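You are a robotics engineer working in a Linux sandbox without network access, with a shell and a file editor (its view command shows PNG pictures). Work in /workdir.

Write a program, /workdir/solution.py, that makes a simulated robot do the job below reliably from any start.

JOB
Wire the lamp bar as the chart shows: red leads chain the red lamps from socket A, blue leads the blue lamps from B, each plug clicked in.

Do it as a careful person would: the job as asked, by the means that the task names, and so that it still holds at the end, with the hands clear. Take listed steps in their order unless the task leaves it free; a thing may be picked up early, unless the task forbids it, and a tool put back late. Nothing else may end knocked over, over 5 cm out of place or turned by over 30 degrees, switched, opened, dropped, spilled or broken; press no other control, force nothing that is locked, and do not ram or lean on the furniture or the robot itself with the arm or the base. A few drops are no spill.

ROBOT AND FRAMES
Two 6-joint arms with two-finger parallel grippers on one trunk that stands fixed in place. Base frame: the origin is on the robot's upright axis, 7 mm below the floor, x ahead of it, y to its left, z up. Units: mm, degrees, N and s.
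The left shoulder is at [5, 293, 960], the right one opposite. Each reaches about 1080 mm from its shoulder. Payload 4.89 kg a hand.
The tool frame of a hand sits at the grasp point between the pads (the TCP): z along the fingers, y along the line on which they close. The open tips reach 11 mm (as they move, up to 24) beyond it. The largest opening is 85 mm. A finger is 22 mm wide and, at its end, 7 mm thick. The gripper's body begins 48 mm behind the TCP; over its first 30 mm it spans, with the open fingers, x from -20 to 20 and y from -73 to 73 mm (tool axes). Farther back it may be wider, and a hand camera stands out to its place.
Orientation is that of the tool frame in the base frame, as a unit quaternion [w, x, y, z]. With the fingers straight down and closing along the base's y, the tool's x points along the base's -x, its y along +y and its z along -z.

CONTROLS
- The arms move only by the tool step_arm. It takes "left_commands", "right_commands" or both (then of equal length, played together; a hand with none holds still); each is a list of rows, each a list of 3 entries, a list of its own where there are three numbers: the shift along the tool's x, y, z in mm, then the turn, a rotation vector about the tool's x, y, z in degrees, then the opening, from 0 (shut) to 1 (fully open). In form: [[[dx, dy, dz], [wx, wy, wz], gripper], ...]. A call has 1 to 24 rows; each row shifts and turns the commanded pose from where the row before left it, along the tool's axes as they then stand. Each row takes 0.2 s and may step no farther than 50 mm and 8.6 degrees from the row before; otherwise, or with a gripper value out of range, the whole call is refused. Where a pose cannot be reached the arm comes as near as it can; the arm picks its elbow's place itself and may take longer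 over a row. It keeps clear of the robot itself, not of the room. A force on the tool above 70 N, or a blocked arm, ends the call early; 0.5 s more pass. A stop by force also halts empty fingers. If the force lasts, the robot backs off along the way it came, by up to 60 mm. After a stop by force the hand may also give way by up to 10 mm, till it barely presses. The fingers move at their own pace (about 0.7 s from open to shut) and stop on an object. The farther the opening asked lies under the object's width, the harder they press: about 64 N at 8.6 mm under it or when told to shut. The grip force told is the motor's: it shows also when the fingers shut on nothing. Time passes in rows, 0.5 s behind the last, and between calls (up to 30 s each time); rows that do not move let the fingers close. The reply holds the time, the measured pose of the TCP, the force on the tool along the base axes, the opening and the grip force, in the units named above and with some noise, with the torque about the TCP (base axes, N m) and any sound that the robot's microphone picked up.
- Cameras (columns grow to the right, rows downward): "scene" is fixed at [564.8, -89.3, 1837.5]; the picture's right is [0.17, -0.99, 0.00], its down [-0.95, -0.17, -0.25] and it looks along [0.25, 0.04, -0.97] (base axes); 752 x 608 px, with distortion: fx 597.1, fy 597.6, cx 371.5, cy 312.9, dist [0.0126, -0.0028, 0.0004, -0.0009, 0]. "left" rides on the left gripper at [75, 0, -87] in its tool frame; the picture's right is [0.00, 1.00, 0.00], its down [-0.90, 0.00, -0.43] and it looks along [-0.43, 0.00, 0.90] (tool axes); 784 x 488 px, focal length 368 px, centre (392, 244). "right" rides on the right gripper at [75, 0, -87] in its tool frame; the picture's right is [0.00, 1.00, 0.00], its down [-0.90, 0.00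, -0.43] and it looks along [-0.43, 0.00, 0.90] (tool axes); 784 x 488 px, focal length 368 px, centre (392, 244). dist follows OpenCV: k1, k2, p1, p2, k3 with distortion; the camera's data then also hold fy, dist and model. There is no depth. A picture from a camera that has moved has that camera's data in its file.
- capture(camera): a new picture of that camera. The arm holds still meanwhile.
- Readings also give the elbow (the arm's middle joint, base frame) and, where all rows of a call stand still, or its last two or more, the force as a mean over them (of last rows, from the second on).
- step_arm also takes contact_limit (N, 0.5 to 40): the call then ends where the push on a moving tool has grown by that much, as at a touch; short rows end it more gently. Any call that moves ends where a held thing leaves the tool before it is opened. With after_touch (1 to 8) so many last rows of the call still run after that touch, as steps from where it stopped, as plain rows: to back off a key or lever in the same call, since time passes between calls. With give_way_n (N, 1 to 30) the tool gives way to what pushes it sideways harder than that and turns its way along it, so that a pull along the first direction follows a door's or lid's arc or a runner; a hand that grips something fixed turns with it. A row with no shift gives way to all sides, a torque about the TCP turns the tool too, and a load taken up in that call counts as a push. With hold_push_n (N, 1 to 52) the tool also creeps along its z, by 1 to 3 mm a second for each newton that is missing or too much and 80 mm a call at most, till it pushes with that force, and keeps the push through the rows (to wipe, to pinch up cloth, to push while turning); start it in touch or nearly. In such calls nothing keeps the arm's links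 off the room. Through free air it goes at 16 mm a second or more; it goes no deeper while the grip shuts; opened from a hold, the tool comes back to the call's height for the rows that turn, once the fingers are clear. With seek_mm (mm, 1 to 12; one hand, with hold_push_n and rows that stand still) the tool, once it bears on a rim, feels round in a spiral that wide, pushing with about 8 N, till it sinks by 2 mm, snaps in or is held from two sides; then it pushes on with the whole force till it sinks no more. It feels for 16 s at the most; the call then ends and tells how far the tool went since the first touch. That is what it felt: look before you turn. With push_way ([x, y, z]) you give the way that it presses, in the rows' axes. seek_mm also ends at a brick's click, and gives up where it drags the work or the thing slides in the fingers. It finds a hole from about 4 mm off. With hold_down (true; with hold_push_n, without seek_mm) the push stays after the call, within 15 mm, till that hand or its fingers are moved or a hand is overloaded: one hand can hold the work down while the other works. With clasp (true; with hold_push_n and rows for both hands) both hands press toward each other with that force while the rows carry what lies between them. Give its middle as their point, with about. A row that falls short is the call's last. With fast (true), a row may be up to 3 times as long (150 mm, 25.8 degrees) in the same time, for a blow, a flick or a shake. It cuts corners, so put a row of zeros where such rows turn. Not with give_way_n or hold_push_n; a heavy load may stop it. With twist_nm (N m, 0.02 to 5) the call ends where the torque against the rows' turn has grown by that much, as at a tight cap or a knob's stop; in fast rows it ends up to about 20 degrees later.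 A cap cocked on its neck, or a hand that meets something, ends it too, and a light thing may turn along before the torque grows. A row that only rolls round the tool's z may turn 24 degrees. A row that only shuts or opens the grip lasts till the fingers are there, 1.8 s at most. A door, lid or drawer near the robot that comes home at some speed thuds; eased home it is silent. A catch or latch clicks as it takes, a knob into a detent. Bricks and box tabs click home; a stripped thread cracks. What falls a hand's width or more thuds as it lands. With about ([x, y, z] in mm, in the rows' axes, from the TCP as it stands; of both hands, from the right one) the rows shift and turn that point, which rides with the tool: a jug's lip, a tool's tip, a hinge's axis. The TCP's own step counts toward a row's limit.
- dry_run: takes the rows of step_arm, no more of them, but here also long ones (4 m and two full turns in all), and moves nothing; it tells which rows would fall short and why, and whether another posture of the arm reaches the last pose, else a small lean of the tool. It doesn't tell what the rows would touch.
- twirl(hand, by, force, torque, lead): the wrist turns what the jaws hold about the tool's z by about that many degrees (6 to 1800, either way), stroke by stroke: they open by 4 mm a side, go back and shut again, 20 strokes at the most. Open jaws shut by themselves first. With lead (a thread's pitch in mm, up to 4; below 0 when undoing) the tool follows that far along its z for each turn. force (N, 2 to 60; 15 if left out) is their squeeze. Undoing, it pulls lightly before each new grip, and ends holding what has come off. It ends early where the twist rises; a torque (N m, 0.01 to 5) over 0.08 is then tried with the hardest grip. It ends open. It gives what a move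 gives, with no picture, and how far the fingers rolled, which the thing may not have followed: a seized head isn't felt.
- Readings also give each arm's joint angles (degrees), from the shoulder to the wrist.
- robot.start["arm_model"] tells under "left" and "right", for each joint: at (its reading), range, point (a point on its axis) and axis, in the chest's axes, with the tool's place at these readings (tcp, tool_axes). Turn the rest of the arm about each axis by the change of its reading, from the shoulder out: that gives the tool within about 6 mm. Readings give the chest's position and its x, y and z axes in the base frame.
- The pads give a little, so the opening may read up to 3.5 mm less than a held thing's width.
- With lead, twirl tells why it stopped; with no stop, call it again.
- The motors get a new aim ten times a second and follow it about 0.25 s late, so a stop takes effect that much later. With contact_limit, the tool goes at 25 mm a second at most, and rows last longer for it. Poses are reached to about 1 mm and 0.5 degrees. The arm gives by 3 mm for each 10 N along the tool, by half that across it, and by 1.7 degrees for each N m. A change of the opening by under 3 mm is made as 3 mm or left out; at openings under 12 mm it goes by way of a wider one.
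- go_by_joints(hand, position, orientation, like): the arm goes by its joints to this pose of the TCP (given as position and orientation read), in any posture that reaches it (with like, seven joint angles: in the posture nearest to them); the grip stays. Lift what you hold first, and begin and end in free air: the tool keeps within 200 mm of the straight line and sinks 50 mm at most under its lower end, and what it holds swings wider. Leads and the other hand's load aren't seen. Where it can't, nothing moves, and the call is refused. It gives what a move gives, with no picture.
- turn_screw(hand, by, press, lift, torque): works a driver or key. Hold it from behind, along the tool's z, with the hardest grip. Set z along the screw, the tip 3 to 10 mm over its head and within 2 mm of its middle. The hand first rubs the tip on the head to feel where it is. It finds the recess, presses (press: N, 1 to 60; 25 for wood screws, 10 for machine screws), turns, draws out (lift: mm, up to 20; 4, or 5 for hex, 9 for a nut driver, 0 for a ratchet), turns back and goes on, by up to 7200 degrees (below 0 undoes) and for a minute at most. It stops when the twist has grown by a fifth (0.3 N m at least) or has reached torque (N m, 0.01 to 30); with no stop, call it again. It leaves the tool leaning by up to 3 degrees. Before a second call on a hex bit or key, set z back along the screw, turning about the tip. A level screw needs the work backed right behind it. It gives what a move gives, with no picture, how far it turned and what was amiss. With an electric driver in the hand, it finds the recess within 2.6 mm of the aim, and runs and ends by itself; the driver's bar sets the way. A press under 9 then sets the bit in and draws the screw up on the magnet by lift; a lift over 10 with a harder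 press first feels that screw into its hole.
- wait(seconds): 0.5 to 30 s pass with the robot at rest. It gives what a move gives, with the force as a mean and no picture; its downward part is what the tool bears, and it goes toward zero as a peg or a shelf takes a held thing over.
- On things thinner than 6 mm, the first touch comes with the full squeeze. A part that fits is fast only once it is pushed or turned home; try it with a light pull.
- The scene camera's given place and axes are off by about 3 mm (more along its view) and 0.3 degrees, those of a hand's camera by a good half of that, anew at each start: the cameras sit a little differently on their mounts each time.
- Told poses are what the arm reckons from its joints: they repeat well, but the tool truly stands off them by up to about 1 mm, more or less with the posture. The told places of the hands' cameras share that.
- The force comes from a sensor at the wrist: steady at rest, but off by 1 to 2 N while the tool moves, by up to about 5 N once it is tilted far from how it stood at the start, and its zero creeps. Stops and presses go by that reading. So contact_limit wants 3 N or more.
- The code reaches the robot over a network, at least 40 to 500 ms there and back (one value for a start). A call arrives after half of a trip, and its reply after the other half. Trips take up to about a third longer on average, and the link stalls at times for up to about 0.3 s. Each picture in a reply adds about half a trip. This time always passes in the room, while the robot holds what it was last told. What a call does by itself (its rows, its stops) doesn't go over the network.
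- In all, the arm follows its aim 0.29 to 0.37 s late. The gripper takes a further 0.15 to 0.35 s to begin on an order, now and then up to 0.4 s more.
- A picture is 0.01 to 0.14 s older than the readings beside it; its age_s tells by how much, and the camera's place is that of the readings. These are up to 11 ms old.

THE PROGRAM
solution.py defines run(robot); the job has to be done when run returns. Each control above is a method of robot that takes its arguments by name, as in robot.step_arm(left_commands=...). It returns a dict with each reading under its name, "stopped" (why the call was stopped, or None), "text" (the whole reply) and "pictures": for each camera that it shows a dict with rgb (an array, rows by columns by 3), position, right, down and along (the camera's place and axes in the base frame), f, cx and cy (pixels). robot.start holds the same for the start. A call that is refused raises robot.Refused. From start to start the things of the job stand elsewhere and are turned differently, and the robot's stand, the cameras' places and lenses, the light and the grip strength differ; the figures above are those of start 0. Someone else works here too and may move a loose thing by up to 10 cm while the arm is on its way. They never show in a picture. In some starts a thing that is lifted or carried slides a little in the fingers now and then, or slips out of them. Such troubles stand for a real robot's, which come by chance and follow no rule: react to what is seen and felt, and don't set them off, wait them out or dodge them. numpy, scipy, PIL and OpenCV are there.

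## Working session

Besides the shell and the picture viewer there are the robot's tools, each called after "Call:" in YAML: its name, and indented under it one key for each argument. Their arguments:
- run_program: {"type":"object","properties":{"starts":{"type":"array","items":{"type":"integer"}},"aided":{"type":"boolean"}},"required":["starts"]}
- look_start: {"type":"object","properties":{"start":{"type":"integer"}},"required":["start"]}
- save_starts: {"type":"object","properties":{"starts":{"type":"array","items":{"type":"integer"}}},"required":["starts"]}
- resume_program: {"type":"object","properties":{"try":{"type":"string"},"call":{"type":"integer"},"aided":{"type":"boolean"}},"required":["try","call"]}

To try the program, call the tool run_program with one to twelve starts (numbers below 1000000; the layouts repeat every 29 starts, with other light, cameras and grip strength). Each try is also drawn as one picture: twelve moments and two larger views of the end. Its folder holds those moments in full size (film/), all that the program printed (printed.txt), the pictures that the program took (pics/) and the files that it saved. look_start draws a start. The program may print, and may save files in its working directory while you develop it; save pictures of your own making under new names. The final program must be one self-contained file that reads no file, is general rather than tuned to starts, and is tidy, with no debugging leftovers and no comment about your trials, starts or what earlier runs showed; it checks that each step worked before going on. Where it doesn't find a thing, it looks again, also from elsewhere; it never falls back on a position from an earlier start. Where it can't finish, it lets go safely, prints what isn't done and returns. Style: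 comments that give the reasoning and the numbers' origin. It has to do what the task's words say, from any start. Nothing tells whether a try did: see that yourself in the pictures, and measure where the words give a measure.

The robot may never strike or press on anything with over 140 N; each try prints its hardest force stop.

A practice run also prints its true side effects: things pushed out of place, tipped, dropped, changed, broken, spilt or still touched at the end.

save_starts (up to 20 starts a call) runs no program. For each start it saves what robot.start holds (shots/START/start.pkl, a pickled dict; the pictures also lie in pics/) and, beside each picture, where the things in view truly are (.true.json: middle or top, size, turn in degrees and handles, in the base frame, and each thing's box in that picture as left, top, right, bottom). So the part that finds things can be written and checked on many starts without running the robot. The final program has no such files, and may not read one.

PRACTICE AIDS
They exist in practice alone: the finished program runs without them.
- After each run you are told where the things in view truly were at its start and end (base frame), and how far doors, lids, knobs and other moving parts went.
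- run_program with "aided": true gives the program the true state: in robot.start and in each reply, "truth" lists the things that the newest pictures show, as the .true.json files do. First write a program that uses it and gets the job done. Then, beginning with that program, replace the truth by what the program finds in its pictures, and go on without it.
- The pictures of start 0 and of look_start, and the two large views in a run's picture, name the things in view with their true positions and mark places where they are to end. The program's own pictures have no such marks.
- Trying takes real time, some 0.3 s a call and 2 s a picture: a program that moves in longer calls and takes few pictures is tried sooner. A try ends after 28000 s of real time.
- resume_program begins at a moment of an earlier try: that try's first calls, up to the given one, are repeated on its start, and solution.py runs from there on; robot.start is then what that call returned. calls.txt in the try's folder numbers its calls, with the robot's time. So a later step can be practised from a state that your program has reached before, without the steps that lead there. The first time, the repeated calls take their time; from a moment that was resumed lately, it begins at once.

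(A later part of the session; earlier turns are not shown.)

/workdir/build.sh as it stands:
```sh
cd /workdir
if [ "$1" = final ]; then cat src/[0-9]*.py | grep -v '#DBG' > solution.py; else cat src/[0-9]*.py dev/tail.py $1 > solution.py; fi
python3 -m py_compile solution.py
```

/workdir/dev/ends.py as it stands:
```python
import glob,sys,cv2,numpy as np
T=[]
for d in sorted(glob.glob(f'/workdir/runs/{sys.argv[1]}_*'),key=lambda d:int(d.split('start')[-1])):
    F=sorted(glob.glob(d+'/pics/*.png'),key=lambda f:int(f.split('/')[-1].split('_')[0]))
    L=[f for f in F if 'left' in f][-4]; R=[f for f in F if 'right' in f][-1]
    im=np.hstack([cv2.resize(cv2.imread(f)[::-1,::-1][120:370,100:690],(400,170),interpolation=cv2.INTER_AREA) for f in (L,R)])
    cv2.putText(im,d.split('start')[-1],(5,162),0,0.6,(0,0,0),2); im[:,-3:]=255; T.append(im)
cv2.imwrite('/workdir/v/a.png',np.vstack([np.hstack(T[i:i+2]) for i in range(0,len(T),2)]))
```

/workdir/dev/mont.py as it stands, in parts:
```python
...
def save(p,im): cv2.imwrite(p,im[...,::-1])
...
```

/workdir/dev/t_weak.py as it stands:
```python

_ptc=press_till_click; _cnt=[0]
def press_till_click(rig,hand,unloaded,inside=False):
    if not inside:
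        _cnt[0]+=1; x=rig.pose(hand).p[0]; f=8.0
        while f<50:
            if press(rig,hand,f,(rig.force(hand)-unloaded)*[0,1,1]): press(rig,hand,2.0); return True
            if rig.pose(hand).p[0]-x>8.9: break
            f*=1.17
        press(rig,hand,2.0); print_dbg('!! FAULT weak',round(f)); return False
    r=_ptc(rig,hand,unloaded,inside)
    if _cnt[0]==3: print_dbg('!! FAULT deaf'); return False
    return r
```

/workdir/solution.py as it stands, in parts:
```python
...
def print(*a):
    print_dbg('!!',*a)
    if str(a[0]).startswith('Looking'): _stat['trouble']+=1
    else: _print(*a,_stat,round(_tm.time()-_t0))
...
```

```bash
cd /workdir && grep -h -B11 "missed the plug" runs/037*/log.txt | cut -c1-100 | sed 's/    call //' | awk 'NR%13>=1 && NR%13<=7' | head -21; echo 'MAX_MOVES=24' >> dev/t_weak.py; sh build.sh dev/t_weak.py
```

```text
416 784.3 right [-24.3, -579.9, 55.5] F [-3.0, 2.4, -3.9] w 14.0   
!! FAULT weak 28
417 786.2 right [-24.3, -579.9, 55.6] F [-1.5, 0.4, -0.3] w 19.6   
418 788.4 right [-55.6, -579.9, 54.7] F [-0.4, 0.5, 0.1] w 19.6   
419 789.8 right [-55.6, -579.7, 54.8] F [-0.5, 0.5, 0.3] w 10.4   
420 791.9 right [-49.3, -579.7, 54.8] F [-5.9, 0.0, 0.2] w 10.4   
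421 793.9 right [-50.0, -579.5, 54.2] F [-7.5, 0.2, 0.2] w 0.0   
832 1575.4 left [-24.1, -147.1, 55.7] F [-1.1, -3.1, -3.8] w 14.0   
!! FAULT weak 24
833 1577.7 left [-24.1, -147.1, 55.7] F [0.8, -0.6, -0.8] w 19.6   
834 1579.8 left [-54.8, -146.2, 54.9] F [1.4, -0.2, -0.4] w 19.6   
835 1581.3 left [-54.7, -146.1, 54.7] F [1.1, -0.2, -0.8] w 10.4   
836 1583.4 left [-49.4, -146.4, 53.8] F [-7.6, 0.4, -0.5] w 10.4   
837 1585.5 left [-50.0, -147.0, 54.2] F [-8.8, -0.3, -0.1] w 0.0   
1178 2227.9 right [-25.1, -579.9, 56.5] F [-3.9, 1.4, -4.2] w 14.4   
!! FAULT weak 28
1179 2230.2 right [-25.1, -579.9, 56.5] F [-1.5, -0.1, -0.2] w 19.6   
1180 2232.4 right [-55.6, -579.2, 54.5] F [-0.8, -0.1, 0.6] w 19.6   
1181 2233.8 right [-56.3, -579.6, 54.5] F [-0.9, 0.7, 0.2] w 9.2   
1182 2235.9 right [-49.9, -579.4, 54.8] F [-4.2, 0.2, -0.2] w 9.2   
1183 2237.5 right [-50.6, -579.9, 54.3] F [-5.7, -0.6, 0.6] w 0.0   
```

Call:
run_program:
  starts: [743,36955]

```text
start 743: the program ran to its end; ended at 869 s after 511 calls; force stops 0; side effects: none; picture: runs/039_start743/film.png
truly, at the start (base frame, mm): red plug lead middle [703.0, 211.0, 738.0]; red barrel plug middle [787.0, 244.0, 741.0], turned -68.0 degrees; red barrel plug middle [788.0, 166.0, 741.0], turned -104.0 degrees; red plug lead middle [694.0, 18.0, 737.0]; red barrel plug middle [791.0, 33.0, 741.0], turned -120.0 degrees; red barrel plug middle [758.0, -24.0, 741.0], turned -120.0 degrees; red plug lead middle [690.0, -254.0, 738.0]; red barrel plug middle [775.0, -198.0, 741.0], turned -60.0 degrees; red barrel plug middle [766.0, -263.0, 741.0], turned -56.0 degrees; blue plug lead middle [608.0, 92.0, 737.0]; blue barrel plug middle [694.0, 112.0, 741.0], turned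 -112.0 degrees; blue barrel plug middle [686.0, 20.0, 741.0], turned -115.0 degrees; blue plug lead middle [698.0, -167.0, 737.0]; blue barrel plug middle [685.0, -76.0, 741.0], turned -12.0 degrees; blue barrel plug middle [779.0, -109.0, 741.0], turned -60.0 degrees; blue plug lead middle [716.0, -403.0, 737.0]
truly, at the end (base frame, mm): red plug lead middle [753.0, 208.0, 754.0]; red barrel plug middle [839.0, 254.0, 770.0], turned -92.0 degrees; red barrel plug middle [833.0, 149.0, 769.0], turned -91.0 degrees; red plug lead middle [752.0, 25.0, 755.0]; red barrel plug middle [832.0, 107.0, 770.0], turned -92.0 degrees; red barrel plug middle [825.0, -39.0, 770.0], turned -96.0 degrees; red plug lead middle [743.0, -151.0, 756.0]; red barrel plug middle [824.0, -83.0, 770.0], turned -92.0 degrees; red barrel plug middle [818.0, -230.0, 770.0], turned -92.0 degrees; blue plug lead middle [755.0, 134.0, 759.0]; blue barrel plug middle [836.0, 212.0, 770.0], turned -91.0 degrees; blue barrel plug middle [830.0, 54.0, 770.0], turned -91.0 degrees; blue plug lead middle [746.0, -59.0, 755.0]; blue barrel plug middle [828.0, 12.0, 770.0], turned -92.0 degrees; blue barrel plug middle [822.0, -135.0, 770.0], turned -93.0 degrees; blue plug lead middle [737.0, -248.0, 759.0]
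All six leads are wired and clicked in. {'seat': 13, 'slide': 0, 'trouble': 1, 'extra': 0} 1095

start 36955: the program ran to its end; ended at 1224 s after 647 calls; force stops 0; side effects: none; picture: runs/039_start36955/film.png
truly, at the start (base frame, mm): red plug lead middle [722.0, 274.0, 737.0]; red barrel plug middle [776.0, 193.0, 745.0], turned -176.0 degrees; red barrel plug middle [695.0, 186.0, 745.0], turned -169.0 degrees; red plug lead middle [668.0, -69.0, 741.0]; red barrel plug middle [749.0, -38.0, 745.0], turned -95.0 degrees; red barrel plug middle [759.0, -105.0, 745.0], turned -92.0 degrees; red plug lead middle [680.0, -281.0, 741.0]; red barrel plug middle [765.0, -245.0, 745.0], turned -87.0 degrees; red barrel plug middle [768.0, -311.0, 745.0], turned -87.0 degrees; blue plug lead middle [742.0, 45.0, 741.0]; blue barrel plug middle [811.0, 94.0, 745.0], turned -67.0 degrees; blue barrel plug middle [837.0, 40.0, 745.0], turned -97.0 degrees; blue plug lead middle [676.0, -148.0, 741.0]; blue barrel plug middle [779.0, -156.0, 745.0], turned -103.0 degrees; blue barrel plug middle [729.0, -209.0, 745.0], turned -109.0 degrees; blue plug lead middle [625.0, -319.0, 743.0]
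truly, at the end (base frame, mm): red plug lead middle [787.0, 139.0, 760.0]; red barrel plug middle [875.0, 186.0, 774.0], turned -95.0 degrees; red barrel plug middle [866.0, 81.0, 773.0], turned -95.0 degrees; red plug lead middle [778.0, -28.0, 760.0]; red barrel plug middle [863.0, 39.0, 774.0], turned -94.0 degrees; red barrel plug middle [850.0, -108.0, 774.0], turned -95.0 degrees; red plug lead middle [761.0, -217.0, 763.0]; red barrel plug middle [847.0, -150.0, 774.0], turned -94.0 degrees; red barrel plug middle [834.0, -298.0, 775.0], turned -95.0 degrees; blue plug lead middle [788.0, 71.0, 760.0]; blue barrel plug middle [872.0, 144.0, 774.0], turned -95.0 degrees; blue barrel plug middle [859.0, -13.0, 774.0], turned -95.0 degrees; blue plug lead middle [769.0, -122.0, 762.0]; blue barrel plug middle [855.0, -56.0, 774.0], turned -94.0 degrees; blue barrel plug middle [842.0, -203.0, 774.0], turned -95.0 degrees; blue plug lead middle [752.0, -312.0, 765.0]
All six leads are wired and clicked in. {'seat': 14, 'slide': 0, 'trouble': 2, 'extra': 2} 1451
```

```bash
cd /workdir && for r in 743 36955; do grep -h "^pressed\|^!! Look\|deaf" runs/039_start$r/log.txt | cut -c1-60 | sed 's/pressed //' | tr '\n' ';'; echo; done; grep -h -B12 "^!! Look" runs/039_start36955/log.txt | tail -13 | cut -c1-100; sh build.sh final && cp solution.py /tmp/final_b.py && rm -rf /tmp/src_040 && cp -r src /tmp/src_040; md5sum solution.py; grep -n "DBG\|print_dbg\|open(" solution.py; awk 'length>100' solution.py | wc -l; python3 -m pyflakes solution.py 2>&1 | head; python3 -c "import solution"; python3 -c "
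print([ (n*29+l) for n,l in zip(range(2003,9000,531),(0,1,3,4,6,7,8,10,11,12,14,21))])
print([ (n*29+l) for n,l in zip(range(11003,30000,1531),(15,16,17,18,19,22,2,5,9,26,28,24))])"
```

```text
True 30.0 sunk 5.2;True 20.0 sunk 3.7;True 30.0 sunk 5.3;!! FAULT deaf;!! Looking again: no click at socket 2 IN;True 40.0 sunk 5.3;True 20.0 sunk 2.6;True 30.0 sunk 4.0;True 30.0 sunk 4.0;True 20.0 sunk 4.4;True 20.0 sunk 4.7;True 20.0 sunk 4.6;True 30.0 sunk 5.1;True 20.0 sunk 4.9;True 30.0 sunk 5.7;
True 52.0 sunk 7.4;True 52.0 sunk 6.5;True 40.0 sunk 5.8;!! FAULT deaf;!! Looking again: no click at socket 1 IN;True 60 sunk 5.8;True 40.0 sunk 5.8;!! Looking again: the jaws missed the plug's boot;True 52.0 sunk 6.8;True 40.0 sunk 5.4;True 40.0 sunk 6.2;True 40.0 sunk 5.8;True 52.0 sunk 6.1;True 40.0 sunk 5.4;True 40.0 sunk 6.3;True 40.0 sunk 5.0;
    call 276 519.3 right [-24.4, -580.2, 56.4] F [-31.9, -0.6, 1.1] w 14.0   
    call 277 521.3 right [-25.0, -580.2, 55.4] F [-3.1, 2.3, -6.2] w 14.0   
!! FAULT weak 33
    call 278 523.9 right [-25.0, -580.2, 55.4] F [-1.0, 0.6, -0.2] w 19.6   
    call 279 525.9 right [-51.6, -580.5, 58.3] F [0.1, 0.7, -0.2] w 19.3   
    call 280 527.3 right [-51.5, -580.4, 58.3] F [0.1, 0.5, 0.0] w 10.4   
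    call 281 529.3 right [-45.7, -580.1, 57.6] F [-8.7, 1.2, 1.3] w 10.4   
    call 282 531.5 right [-46.4, -580.0, 57.5] F [-8.6, 1.2, 0.7] w 0.0   
    call 283 533.4 right [-46.4, -580.0, 57.5] F [-0.2, 0.2, 0.3] w 23.9   
    call 284 535.7 right [-48.2, -580.0, 90.8] F [-0.6, 0.1, -0.2] w 23.9   
    call 285 537.3 right [-48.2, -579.9, 90.7] F [-0.5, -0.0, -0.4] w 59.9   
    call 286 542.6 right [-69.7, -580.4, 199.7] F [-0.1, 0.3, 0.1] w 59.9   
!! Looking again: the jaws missed the plug's boot
4431b611368fd06250aa2d38d7a21ea3  solution.py
0
python3.13: No module named pyflakes
[58087, 73487, 88888, 104288, 119689, 135089, 150489, 165890, 181290, 196690, 212091, 227497]
[319102, 363502, 407902, 452302, 496702, 541104, 585483, 629885, 674288, 718704, 763105, 807500]
```

Call:
run_program:
  starts: [58087,73487,88888,104288,119689,135089,150489,165890,181290,196690,212091,227497]

```text
start 58087: the program ran to its end; ended at 731 s after 361 calls; force stops 0; side effects: none; picture: runs/040_start58087/film.png
truly, at the start (base frame, mm): red plug lead middle [679.0, 164.0, 751.0]; red barrel plug middle [767.0, 126.0, 754.0], turned -131.0 degrees; red barrel plug middle [729.0, 102.0, 754.0], turned -111.0 degrees; red plug lead middle [727.0, -59.0, 752.0]; red barrel plug middle [809.0, -16.0, 754.0], turned -83.0 degrees; red barrel plug middle [817.0, -75.0, 754.0], turned -77.0 degrees; red plug lead middle [741.0, -308.0, 750.0]; red barrel plug middle [794.0, -237.0, 754.0], turned -68.0 degrees; red barrel plug middle [828.0, -283.0, 754.0], turned -36.0 degrees; blue plug lead middle [723.0, 127.0, 750.0]; blue barrel plug middle [808.0, 171.0, 754.0], turned -88.0 degrees; blue barrel plug middle [809.0, 87.0, 754.0], turned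 -101.0 degrees; blue plug lead middle [727.0, -119.0, 750.0]; blue barrel plug middle [816.0, -131.0, 754.0], turned -115.0 degrees; blue barrel plug middle [802.0, -159.0, 754.0], turned -99.0 degrees; blue plug lead middle [664.0, -473.0, 750.0]
truly, at the end (base frame, mm): red plug lead middle [796.0, 172.0, 773.0]; red barrel plug middle [885.0, 216.0, 783.0], turned -95.0 degrees; red barrel plug middle [875.0, 111.0, 783.0], turned -96.0 degrees; red plug lead middle [785.0, 3.0, 772.0]; red barrel plug middle [871.0, 69.0, 783.0], turned -95.0 degrees; red barrel plug middle [858.0, -78.0, 783.0], turned -96.0 degrees; red plug lead middle [768.0, -184.0, 772.0]; red barrel plug middle [854.0, -120.0, 783.0], turned -95.0 degrees; red barrel plug middle [840.0, -267.0, 783.0], turned -95.0 degrees; blue plug lead middle [797.0, 99.0, 771.0]; blue barrel plug middle [881.0, 174.0, 783.0], turned -95.0 degrees; blue barrel plug middle [867.0, 17.0, 783.0], turned -96.0 degrees; blue plug lead middle [776.0, -91.0, 771.0]; blue barrel plug middle [862.0, -25.0, 783.0], turned -95.0 degrees; blue barrel plug middle [848.0, -172.0, 782.0], turned -96.0 degrees; blue plug lead middle [758.0, -279.0, 773.0]
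All six leads are wired and clicked in.

start 73487: the program ran to its end; ended at 586 s after 350 calls; force stops 0; side effects: none; picture: runs/040_start73487/film.png
truly, at the start (base frame, mm): red plug lead middle [663.0, 327.0, 746.0]; red barrel plug middle [726.0, 401.0, 750.0], turned -59.0 degrees; red barrel plug middle [756.0, 327.0, 750.0], turned -64.0 degrees; red plug lead middle [683.0, 138.0, 746.0]; red barrel plug middle [780.0, 185.0, 750.0], turned -84.0 degrees; red barrel plug middle [752.0, 87.0, 750.0], turned -72.0 degrees; red plug lead middle [718.0, -72.0, 748.0]; red barrel plug middle [804.0, -33.0, 750.0], turned -83.0 degrees; red barrel plug middle [804.0, -86.0, 750.0], turned -75.0 degrees; blue plug lead middle [728.0, 249.0, 746.0]; blue barrel plug middle [786.0, 304.0, 750.0], turned -71.0 degrees; blue barrel plug middle [817.0, 280.0, 750.0], turned -54.0 degrees; blue plug lead middle [722.0, -36.0, 746.0]; blue barrel plug middle [800.0, 15.0, 750.0], turned -77.0 degrees; blue barrel plug middle [814.0, -49.0, 750.0], turned -77.0 degrees; blue plug lead middle [742.0, -221.0, 746.0]
truly, at the end (base frame, mm): red plug lead middle [753.0, 354.0, 765.0]; red barrel plug middle [834.0, 409.0, 779.0], turned -87.0 degrees; red barrel plug middle [839.0, 305.0, 779.0], turned -87.0 degrees; red plug lead middle [766.0, 189.0, 767.0]; red barrel plug middle [841.0, 263.0, 779.0], turned -87.0 degrees; red barrel plug middle [848.0, 115.0, 779.0], turned -87.0 degrees; red plug lead middle [774.0, -5.0, 768.0]; red barrel plug middle [849.0, 73.0, 779.0], turned -87.0 degrees; red barrel plug middle [857.0, -75.0, 779.0], turned -88.0 degrees; blue plug lead middle [761.0, 285.0, 768.0]; blue barrel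 plug middle [836.0, 367.0, 779.0], turned -87.0 degrees; blue barrel plug middle [843.0, 210.0, 779.0], turned -88.0 degrees; blue plug lead middle [769.0, 90.0, 767.0]; blue barrel plug middle [845.0, 168.0, 779.0], turned -87.0 degrees; blue barrel plug middle [852.0, 20.0, 779.0], turned -87.0 degrees; blue plug lead middle [777.0, -99.0, 769.0]
All six leads are wired and clicked in.

start 88888: the program ran to its end; ended at 582 s after 350 calls; force stops 0; side effects: none; picture: runs/040_start88888/film.png
truly, at the start (base frame, mm): red plug lead middle [465.0, 45.0, 750.0]; red barrel plug middle [439.0, 126.0, 752.0], turned -4.0 degrees; red barrel plug middle [488.0, 135.0, 752.0], turned -7.0 degrees; red plug lead middle [597.0, -69.0, 748.0]; red barrel plug middle [650.0, -3.0, 752.0], turned -64.0 degrees; red barrel plug middle [691.0, -44.0, 752.0], turned -60.0 degrees; red plug lead middle [681.0, -235.0, 747.0]; red barrel plug middle [709.0, -138.0, 752.0], turned -33.0 degrees; red barrel plug middle [759.0, -197.0, 752.0], turned -35.0 degrees; blue plug lead middle [524.0, 21.0, 748.0]; blue barrel plug middle [559.0, 90.0, 752.0], turned -72.0 degrees; blue barrel plug middle [620.0, 59.0, 752.0], turned -51.0 degrees; blue plug lead middle [742.0, -124.0, 748.0]; blue barrel plug middle [773.0, -39.0, 752.0], turned -36.0 degrees; blue barrel plug middle [826.0, -78.0, 752.0], turned -36.0 degrees; blue plug lead middle [817.0, -339.0, 747.0]
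truly, at the end (base frame, mm): red plug lead middle [513.0, 103.0, 770.0]; red barrel plug middle [523.0, 203.0, 781.0], turned -39.0 degrees; red barrel plug middle [604.0, 137.0, 780.0], turned -39.0 degrees; red plug lead middle [646.0, 4.0, 767.0]; red barrel plug middle [638.0, 111.0, 781.0], turned -38.0 degrees; red barrel plug middle [753.0, 19.0, 780.0], turned -39.0 degrees; red plug lead middle [793.0, -116.0, 772.0]; red barrel plug middle [786.0, -8.0, 781.0], turned -38.0 degrees; red barrel plug middle [901.0, -101.0, 781.0], turned -39.0 degrees; blue plug lead middle [571.0, 65.0, 766.0]; blue barrel plug middle [555.0, 176.0, 781.0], turned -38.0 degrees; blue barrel plug middle [679.0, 78.0, 781.0], turned -39.0 degrees; blue plug lead middle [716.0, -55.0, 769.0]; blue barrel plug middle [711.0, 51.0, 781.0], turned -38.0 degrees; blue barrel plug middle [826.0, -41.0, 781.0], turned -39.0 degrees; blue plug lead middle [869.0, -176.0, 768.0]
All six leads are wired and clicked in.

start 104288: the program ran to its end; ended at 646 s after 362 calls; force stops 0; side effects: none; picture: runs/040_start104288/film.png
truly, at the start (base frame, mm): red plug lead middle [719.0, 250.0, 736.0]; red barrel plug middle [808.0, 210.0, 740.0], turned -129.0 degrees; red barrel plug middle [773.0, 199.0, 740.0], turned -114.0 degrees; red plug lead middle [751.0, 7.0, 740.0]; red barrel plug middle [789.0, -38.0, 740.0], turned -141.0 degrees; red barrel plug middle [844.0, -20.0, 741.0], turned -120.0 degrees; red plug lead middle [760.0, -235.0, 736.0]; red barrel plug middle [852.0, -252.0, 740.0], turned -113.0 degrees; red barrel plug middle [824.0, -291.0, 740.0], turned -109.0 degrees; blue plug lead middle [728.0, 85.0, 736.0]; blue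 barrel plug middle [823.0, 102.0, 740.0], turned -96.0 degrees; blue barrel plug middle [805.0, 66.0, 740.0], turned -75.0 degrees; blue plug lead middle [752.0, -208.0, 738.0]; blue barrel plug middle [787.0, -132.0, 740.0], turned -52.0 degrees; blue barrel plug middle [856.0, -185.0, 740.0], turned -72.0 degrees; blue plug lead middle [711.0, -416.0, 736.0]
truly, at the end (base frame, mm): red plug lead middle [804.0, 153.0, 756.0]; red barrel plug middle [886.0, 212.0, 769.0], turned -88.0 degrees; red barrel plug middle [889.0, 107.0, 768.0], turned -88.0 degrees; red plug lead middle [816.0, -12.0, 757.0]; red barrel plug middle [891.0, 65.0, 769.0], turned -87.0 degrees; red barrel plug middle [896.0, -83.0, 769.0], turned -89.0 degrees; red plug lead middle [821.0, -202.0, 758.0]; red barrel plug middle [898.0, -125.0, 769.0], turned -87.0 degrees; red barrel plug middle [903.0, -273.0, 769.0], turned -88.0 degrees; blue plug lead middle [813.0, 88.0, 755.0]; blue barrel plug middle [888.0, 170.0, 769.0], turned -88.0 degrees; blue barrel plug middle [893.0, 12.0, 769.0], turned -89.0 degrees; blue plug lead middle [817.0, -106.0, 757.0]; blue barrel plug middle [894.0, -30.0, 769.0], turned -87.0 degrees; blue barrel plug middle [900.0, -178.0, 769.0], turned -88.0 degrees; blue plug lead middle [823.0, -296.0, 759.0]
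All six leads are wired and clicked in.

start 119689: the program ran to its end; ended at 825 s after 400 calls; force stops 0; side effects: none; picture: runs/040_start119689/film.png
truly, at the start (base frame, mm): red plug lead middle [651.0, 355.0, 735.0]; red barrel plug middle [732.0, 372.0, 739.0], turned -100.0 degrees; red barrel plug middle [742.0, 328.0, 739.0], turned -99.0 degrees; red plug lead middle [724.0, 6.0, 736.0]; red barrel plug middle [749.0, 100.0, 739.0], turned -35.0 degrees; red barrel plug middle [818.0, 34.0, 739.0], turned -56.0 degrees; red plug lead middle [665.0, -135.0, 736.0]; red barrel plug middle [762.0, -141.0, 739.0], turned -106.0 degrees; red barrel plug middle [713.0, -218.0, 739.0], turned -134.0 degrees; blue plug lead middle [662.0, 181.0, 736.0]; blue barrel plug middle [726.0, 241.0, 739.0], turned -71.0 degrees; blue barrel plug middle [761.0, 177.0, 739.0], turned -86.0 degrees; blue plug lead middle [714.0, -73.0, 736.0]; blue barrel plug middle [795.0, -67.0, 739.0], turned -105.0 degrees; blue barrel plug middle [805.0, -90.0, 739.0], turned -87.0 degrees; blue plug lead middle [665.0, -282.0, 736.0]
truly, at the end (base frame, mm): red plug lead middle [778.0, 272.0, 757.0]; red barrel plug middle [864.0, 318.0, 769.0], turned -93.0 degrees; red barrel plug middle [858.0, 213.0, 768.0], turned -93.0 degrees; red plug lead middle [773.0, 101.0, 752.0]; red barrel plug middle [856.0, 171.0, 768.0], turned -93.0 degrees; red barrel plug middle [847.0, 24.0, 768.0], turned -94.0 degrees; red plug lead middle [762.0, -84.0, 755.0]; red barrel plug middle [844.0, -19.0, 768.0], turned -93.0 degrees; red barrel plug middle [836.0, -166.0, 768.0], turned -94.0 degrees; blue plug lead middle [779.0, 201.0, 756.0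]; blue barrel plug middle [862.0, 276.0, 768.0], turned -93.0 degrees; blue barrel plug middle [853.0, 118.0, 768.0], turned -94.0 degrees; blue plug lead middle [766.0, 2.0, 757.0]; blue barrel plug middle [850.0, 76.0, 768.0], turned -93.0 degrees; blue barrel plug middle [841.0, -71.0, 768.0], turned -94.0 degrees; blue plug lead middle [755.0, -183.0, 758.0]
All six leads are wired and clicked in.

start 135089: the program ran to its end; ended at 619 s after 369 calls; force stops 0; side effects: none; picture: runs/040_start135089/film.png
truly, at the start (base frame, mm): red plug lead middle [680.0, 373.0, 737.0]; red barrel plug middle [762.0, 375.0, 741.0], turned -109.0 degrees; red barrel plug middle [763.0, 331.0, 741.0], turned -116.0 degrees; red plug lead middle [740.0, 61.0, 738.0]; red barrel plug middle [825.0, 112.0, 741.0], turned -71.0 degrees; red barrel plug middle [824.0, 43.0, 741.0], turned -75.0 degrees; red plug lead middle [687.0, -164.0, 738.0]; red barrel plug middle [758.0, -95.0, 741.0], turned -79.0 degrees; red barrel plug middle [782.0, -220.0, 741.0], turned -101.0 degrees; blue plug lead middle [639.0, 280.0, 738.0]; blue barrel plug middle [735.0, 278.0, 741.0], turned -120.0 degrees; blue barrel plug middle [683.0, 185.0, 741.0], turned -138.0 degrees; blue plug lead middle [736.0, -55.0, 738.0]; blue barrel plug middle [817.0, -22.0, 741.0], turned -82.0 degrees; blue barrel plug middle [827.0, -87.0, 741.0], turned -82.0 degrees; blue plug lead middle [713.0, -157.0, 738.0]
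truly, at the end (base frame, mm): red plug lead middle [748.0, 289.0, 758.0]; red barrel plug middle [827.0, 350.0, 770.0], turned -85.0 degrees; red barrel plug middle [835.0, 245.0, 770.0], turned -86.0 degrees; red plug lead middle [766.0, 124.0, 757.0]; red barrel plug middle [839.0, 203.0, 770.0], turned -85.0 degrees; red barrel plug middle [850.0, 56.0, 770.0], turned -86.0 degrees; red plug lead middle [779.0, -66.0, 760.0]; red barrel plug middle [853.0, 14.0, 770.0], turned -85.0 degrees; red barrel plug middle [864.0, -133.0, 770.0], turned -86.0 degrees; blue plug lead middle [759.0, 222.0, 759.0]; blue barrel plug middle [831.0, 308.0, 770.0], turned -86.0 degrees; blue barrel plug middle [843.0, 151.0, 770.0], turned -86.0 degrees; blue plug lead middle [772.0, 36.0, 759.0]; blue barrel plug middle [846.0, 109.0, 770.0], turned -85.0 degrees; blue barrel plug middle [857.0, -39.0, 770.0], turned -86.0 degrees; blue plug lead middle [786.0, -165.0, 763.0]
All six leads are wired and clicked in.

start 150489: the program ran to its end; ended at 812 s after 435 calls; force stops 0; side effects: none; picture: runs/040_start150489/film.png
truly, at the start (base frame, mm): red plug lead middle [658.0, 297.0, 734.0]; red barrel plug middle [763.0, 258.0, 738.0], turned -114.0 degrees; red barrel plug middle [652.0, 205.0, 738.0], turned -165.0 degrees; red plug lead middle [700.0, -47.0, 734.0]; red barrel plug middle [773.0, 14.0, 738.0], turned -60.0 degrees; red barrel plug middle [793.0, -62.0, 738.0], turned -80.0 degrees; red plug lead middle [674.0, -184.0, 734.0]; red barrel plug middle [764.0, -209.0, 738.0], turned -126.0 degrees; red barrel plug middle [725.0, -262.0, 738.0], turned -126.0 degrees; blue plug lead middle [698.0, 124.0, 734.0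]; blue barrel plug middle [781.0, 177.0, 738.0], turned -80.0 degrees; blue barrel plug middle [788.0, 78.0, 738.0], turned -96.0 degrees; blue plug lead middle [691.0, -68.0, 736.0]; blue barrel plug middle [773.0, -106.0, 739.0], turned -138.0 degrees; blue barrel plug middle [742.0, -140.0, 738.0], turned -130.0 degrees; blue plug lead middle [607.0, -318.0, 734.0]
truly, at the end (base frame, mm): red plug lead middle [752.0, 199.0, 754.0]; red barrel plug middle [840.0, 250.0, 767.0], turned -94.0 degrees; red barrel plug middle [832.0, 146.0, 766.0], turned -94.0 degrees; red plug lead middle [745.0, 36.0, 754.0]; red barrel plug middle [829.0, 103.0, 767.0], turned -93.0 degrees; red barrel plug middle [819.0, -44.0, 767.0], turned -94.0 degrees; red plug lead middle [731.0, -159.0, 758.0]; red barrel plug middle [816.0, -86.0, 767.0], turned -94.0 degrees; red barrel plug middle [806.0, -234.0, 767.0], turned -94.0 degrees; blue plug lead middle [754.0, 135.0, 753.0]; blue barrel plug middle [837.0, 208.0, 767.0], turned -93.0 degrees; blue barrel plug middle [826.0, 51.0, 767.0], turned -95.0 degrees; blue plug lead middle [738.0, -62.0, 754.0]; blue barrel plug middle [823.0, 9.0, 767.0], turned -93.0 degrees; blue barrel plug middle [812.0, -139.0, 767.0], turned -95.0 degrees; blue plug lead middle [730.0, -233.0, 759.0]
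All six leads are wired and clicked in.

start 165890: the program ran to its end; ended at 629 s after 374 calls; force stops 0; side effects: none; picture: runs/040_start165890/film.png
truly, at the start (base frame, mm): red plug lead middle [591.0, 279.0, 737.0]; red barrel plug middle [685.0, 273.0, 742.0], turned -98.0 degrees; red barrel plug middle [652.0, 213.0, 742.0], turned -116.0 degrees; red plug lead middle [685.0, 81.0, 738.0]; red barrel plug middle [772.0, 33.0, 742.0], turned -133.0 degrees; red barrel plug middle [710.0, 3.0, 742.0], turned -155.0 degrees; red plug lead middle [602.0, -240.0, 738.0]; red barrel plug middle [653.0, -143.0, 742.0], turned -50.0 degrees; red barrel plug middle [701.0, -264.0, 742.0], turned -67.0 degrees; blue plug lead middle [688.0, 108.0, 740.0]; blue barrel plug middle [765.0, 173.0, 742.0], turned -69.0 degrees; blue barrel plug middle [779.0, 83.0, 743.0], turned -79.0 degrees; blue plug lead middle [705.0, -201.0, 738.0]; blue barrel plug middle [786.0, -177.0, 742.0], turned -95.0 degrees; blue barrel plug middle [794.0, -208.0, 742.0], turned -75.0 degrees; blue plug lead middle [684.0, -383.0, 738.0]
truly, at the end (base frame, mm): red plug lead middle [720.0, 198.0, 759.0]; red barrel plug middle [802.0, 249.0, 771.0], turned -89.0 degrees; red barrel plug middle [804.0, 144.0, 771.0], turned -89.0 degrees; red plug lead middle [728.0, 23.0, 759.0]; red barrel plug middle [805.0, 102.0, 771.0], turned -89.0 degrees; red barrel plug middle [808.0, -46.0, 771.0], turned -89.0 degrees; red plug lead middle [731.0, -162.0, 758.0]; red barrel plug middle [808.0, -88.0, 771.0], turned -88.0 degrees; red barrel plug middle [811.0, -236.0, 771.0], turned -89.0 degrees; blue plug lead middle [727.0, 127.0, 758.0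]; blue barrel plug middle [803.0, 207.0, 771.0], turned -89.0 degrees; blue barrel plug middle [806.0, 49.0, 771.0], turned -89.0 degrees; blue plug lead middle [727.0, -69.0, 760.0]; blue barrel plug middle [806.0, 7.0, 771.0], turned -88.0 degrees; blue barrel plug middle [808.0, -141.0, 771.0], turned -89.0 degrees; blue plug lead middle [731.0, -259.0, 761.0]
All six leads are wired and clicked in.

start 181290: the program ran to its end; ended at 736 s after 399 calls; force stops 0; side effects: none; picture: runs/040_start181290/film.png
truly, at the start (base frame, mm): red plug lead middle [673.0, 99.0, 742.0]; red barrel plug middle [735.0, 177.0, 746.0], turned -64.0 degrees; red barrel plug middle [771.0, 83.0, 746.0], turned -77.0 degrees; red plug lead middle [654.0, -101.0, 742.0]; red barrel plug middle [743.0, -45.0, 746.0], turned -76.0 degrees; red barrel plug middle [733.0, -164.0, 746.0], turned -104.0 degrees; red plug lead middle [629.0, -306.0, 742.0]; red barrel plug middle [724.0, -300.0, 746.0], turned -107.0 degrees; red barrel plug middle [699.0, -356.0, 746.0], turned -86.0 degrees; blue plug lead middle [600.0, 28.0, 741.0]; blue barrel plug middle [693.0, 13.0, 746.0], turned -119.0 degrees; blue barrel plug middle [659.0, -31.0, 746.0], turned -95.0 degrees; blue plug lead middle [691.0, -216.0, 742.0]; blue barrel plug middle [787.0, -220.0, 746.0], turned -99.0 degrees; blue barrel plug middle [757.0, -270.0, 746.0], turned -103.0 degrees; blue plug lead middle [606.0, -430.0, 742.0]
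truly, at the end (base frame, mm): red plug lead middle [745.0, 93.0, 763.0]; red barrel plug middle [831.0, 142.0, 775.0], turned -93.0 degrees; red barrel plug middle [826.0, 37.0, 775.0], turned -93.0 degrees; red plug lead middle [741.0, -74.0, 760.0]; red barrel plug middle [824.0, -5.0, 775.0], turned -93.0 degrees; red barrel plug middle [816.0, -152.0, 775.0], turned -93.0 degrees; red plug lead middle [731.0, -261.0, 764.0]; red barrel plug middle [813.0, -195.0, 775.0], turned -93.0 degrees; red barrel plug middle [805.0, -342.0, 775.0], turned -93.0 degrees; blue plug lead middle [747.0, 27.0, 763.0]; blue barrel plug middle [829.0, 100.0, 774.0], turned -93.0 degrees; blue barrel plug middle [821.0, -58.0, 775.0], turned -93.0 degrees; blue plug lead middle [735.0, -169.0, 763.0]; blue barrel plug middle [819.0, -100.0, 775.0], turned -92.0 degrees; blue barrel plug middle [811.0, -247.0, 775.0], turned -93.0 degrees; blue plug lead middle [725.0, -356.0, 764.0]
All six leads are wired and clicked in.

start 196690: the program ran to its end; ended at 783 s after 411 calls; force stops 0; side effects: none; picture: runs/040_start196690/film.png
truly, at the start (base frame, mm): red plug lead middle [618.0, 217.0, 747.0]; red barrel plug middle [682.0, 275.0, 751.0], turned -78.0 degrees; red barrel plug middle [711.0, 226.0, 751.0], turned -58.0 degrees; red plug lead middle [658.0, 44.0, 747.0]; red barrel plug middle [749.0, 61.0, 751.0], turned -100.0 degrees; red barrel plug middle [737.0, -4.0, 751.0], turned -100.0 degrees; red plug lead middle [628.0, -184.0, 747.0]; red barrel plug middle [713.0, -181.0, 751.0], turned -107.0 degrees; red barrel plug middle [711.0, -219.0, 751.0], turned -103.0 degrees; blue plug lead middle [595.0, 87.0, 747.0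]; blue barrel plug middle [692.0, 92.0, 751.0], turned -104.0 degrees; blue barrel plug middle [664.0, 33.0, 751.0], turned -102.0 degrees; blue plug lead middle [659.0, -86.0, 747.0]; blue barrel plug middle [749.0, -86.0, 751.0], turned -111.0 degrees; blue barrel plug middle [737.0, -115.0, 751.0], turned -84.0 degrees; blue plug lead middle [627.0, -266.0, 747.0]
truly, at the end (base frame, mm): red plug lead middle [755.0, 222.0, 766.0]; red barrel plug middle [844.0, 263.0, 779.0], turned -97.0 degrees; red barrel plug middle [831.0, 159.0, 780.0], turned -97.0 degrees; red plug lead middle [739.0, 54.0, 767.0]; red barrel plug middle [826.0, 117.0, 780.0], turned -97.0 degrees; red barrel plug middle [808.0, -30.0, 780.0], turned -97.0 degrees; red plug lead middle [715.0, -136.0, 769.0]; red barrel plug middle [803.0, -72.0, 780.0], turned -96.0 degrees; red barrel plug middle [786.0, -219.0, 780.0], turned -97.0 degrees; blue plug lead middle [751.0, 152.0, 769.0]; blue barrel plug middle [839.0, 221.0, 780.0], turned -96.0 degrees; blue barrel plug middle [819.0, 64.0, 779.0], turned -97.0 degrees; blue plug lead middle [726.0, -42.0, 769.0]; blue barrel plug middle [815.0, 22.0, 780.0], turned -96.0 degrees; blue barrel plug middle [797.0, -124.0, 779.0], turned -98.0 degrees; blue plug lead middle [703.0, -231.0, 770.0]
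Looking again: the plug has slid in the fingers
All six leads are wired and clicked in.

start 212091: the program ran to its end; ended at 743 s after 360 calls; force stops 0; side effects: none; picture: runs/040_start212091/film.png
truly, at the start (base frame, mm): red plug lead middle [705.0, 315.0, 744.0]; red barrel plug middle [780.0, 373.0, 748.0], turned -80.0 degrees; red barrel plug middle [800.0, 278.0, 748.0], turned -89.0 degrees; red plug lead middle [709.0, 97.0, 744.0]; red barrel plug middle [798.0, 122.0, 748.0], turned -96.0 degrees; red barrel plug middle [793.0, 56.0, 748.0], turned -95.0 degrees; red plug lead middle [710.0, -128.0, 744.0]; red barrel plug middle [774.0, -88.0, 748.0], turned -97.0 degrees; red barrel plug middle [804.0, -113.0, 748.0], turned -60.0 degrees; blue plug lead middle [673.0, 162.0, 746.0]; blue barrel plug middle [743.0, 226.0, 748.0], turned -77.0 degrees; blue barrel plug middle [760.0, 167.0, 749.0], turned -55.0 degrees; blue plug lead middle [684.0, -43.0, 744.0]; blue barrel plug middle [762.0, -15.0, 748.0], turned -78.0 degrees; blue barrel plug middle [777.0, -43.0, 748.0], turned -78.0 degrees; blue plug lead middle [680.0, -213.0, 744.0]
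truly, at the end (base frame, mm): red plug lead middle [747.0, 302.0, 763.0]; red barrel plug middle [831.0, 354.0, 777.0], turned -90.0 degrees; red barrel plug middle [831.0, 249.0, 777.0], turned -90.0 degrees; red plug lead middle [752.0, 132.0, 765.0]; red barrel plug middle [831.0, 206.0, 777.0], turned -89.0 degrees; red barrel plug middle [831.0, 59.0, 777.0], turned -90.0 degrees; red plug lead middle [752.0, -59.0, 767.0]; red barrel plug middle [831.0, 16.0, 777.0], turned -90.0 degrees; red barrel plug middle [832.0, -131.0, 777.0], turned -90.0 degrees; blue plug lead middle [753.0, 231.0, 765.0]; blue barrel plug middle [831.0, 311.0, 777.0], turned -89.0 degrees; blue barrel plug middle [831.0, 154.0, 777.0], turned -90.0 degrees; blue plug lead middle [752.0, 38.0, 766.0]; blue barrel plug middle [831.0, 111.0, 777.0], turned -90.0 degrees; blue barrel plug middle [832.0, -36.0, 777.0], turned -90.0 degrees; blue plug lead middle [752.0, -155.0, 768.0]
All six leads are wired and clicked in.

start 227497: the program ran to its end; ended at 934 s after 507 calls; force stops 0; side effects: none; picture: runs/040_start227497/film.png
truly, at the start (base frame, mm): red plug lead middle [670.0, 310.0, 750.0]; red barrel plug middle [775.0, 317.0, 754.0], turned -106.0 degrees; red barrel plug middle [726.0, 241.0, 754.0], turned -114.0 degrees; red plug lead middle [645.0, 12.0, 752.0]; red barrel plug middle [696.0, 78.0, 754.0], turned -66.0 degrees; red barrel plug middle [743.0, 31.0, 755.0], turned -64.0 degrees; red plug lead middle [636.0, -162.0, 753.0]; red barrel plug middle [695.0, -194.0, 754.0], turned -127.0 degrees; red barrel plug middle [730.0, -178.0, 755.0], turned -113.0 degrees; blue plug lead middle [695.0, 168.0, 752.0];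 blue barrel plug middle [737.0, 187.0, 754.0], turned -125.0 degrees; blue barrel plug middle [797.0, 164.0, 756.0], turned -117.0 degrees; blue plug lead middle [680.0, -40.0, 751.0]; blue barrel plug middle [773.0, -6.0, 754.0], turned -73.0 degrees; blue barrel plug middle [731.0, -125.0, 754.0], turned -125.0 degrees; blue plug lead middle [805.0, -363.0, 750.0]
truly, at the end (base frame, mm): red plug lead middle [750.0, 247.0, 771.0]; red barrel plug middle [833.0, 303.0, 783.0], turned -89.0 degrees; red barrel plug middle [834.0, 199.0, 783.0], turned -90.0 degrees; red plug lead middle [755.0, 82.0, 776.0]; red barrel plug middle [835.0, 156.0, 783.0], turned -89.0 degrees; red barrel plug middle [836.0, 9.0, 783.0], turned -90.0 degrees; red plug lead middle [761.0, -110.0, 772.0]; red barrel plug middle [836.0, -34.0, 783.0], turned -89.0 degrees; red barrel plug middle [838.0, -181.0, 783.0], turned -90.0 degrees; blue plug lead middle [768.0, 173.0, 779.0]; blue barrel plug middle [833.0, 261.0, 783.0], turned -88.0 degrees; blue barrel plug middle [835.0, 103.0, 783.0], turned -90.0 degrees; blue plug lead middle [759.0, -12.0, 769.0]; blue barrel plug middle [835.0, 61.0, 783.0], turned -89.0 degrees; blue barrel plug middle [837.0, -86.0, 783.0], turned -90.0 degrees; blue plug lead middle [758.0, -202.0, 773.0]
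All six leads are wired and clicked in.
```

```bash
cd /workdir/dev && python3 ends.py 040; cd /workdir; python3 - <<'EOF'
import re,glob
from PIL import Image
d='runs/040_start196690/'
L=[l for l in open(d+'calls.txt') if re.match(r'\d',l)]
s=''.join('c' if 'capture' in l else 's' for l in L)
F=sorted(glob.glob(d+'pics/*.png'),key=lambda f:int(f.split('/')[-1].split('_')[0]))[3:]
ims=[]
for m in re.finditer(r's(c)s+(c)(s+)cc',s):
    k=s[:m.start(2)].count('c'); print(m.start(2)+1,len(m.group(3)),F[k-1][-13:],F[k][-13:])
    ims.append(Image.open(F[k]).convert('RGB').crop((332,220,452,400)).resize((200,300),Image.BICUBIC).point(lambda v:int(255*(v/255)**0.7)))
m=Image.new('RGB',(1400,600))
for i,im in enumerate(ims): m.paste(im,(i%7*200,i//7*300))
m.save('v/b.png')
EOF
```

```text
31 9 /032_left.png /038_left.png
58 10 067_right.png 073_right.png
86 9 102_right.png 107_right.png
113 9 134_right.png 139_right.png
140 9 165_right.png 169_right.png
167 10 195_right.png 199_right.png
195 10 /226_left.png /230_left.png
223 9 /256_left.png /261_left.png
250 10 /286_left.png /290_left.png
310 10 /350_left.png /354_left.png
338 9 /379_left.png /384_left.png
365 7 408_right.png 412_right.png
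390 10 434_right.png 438_right.png
```

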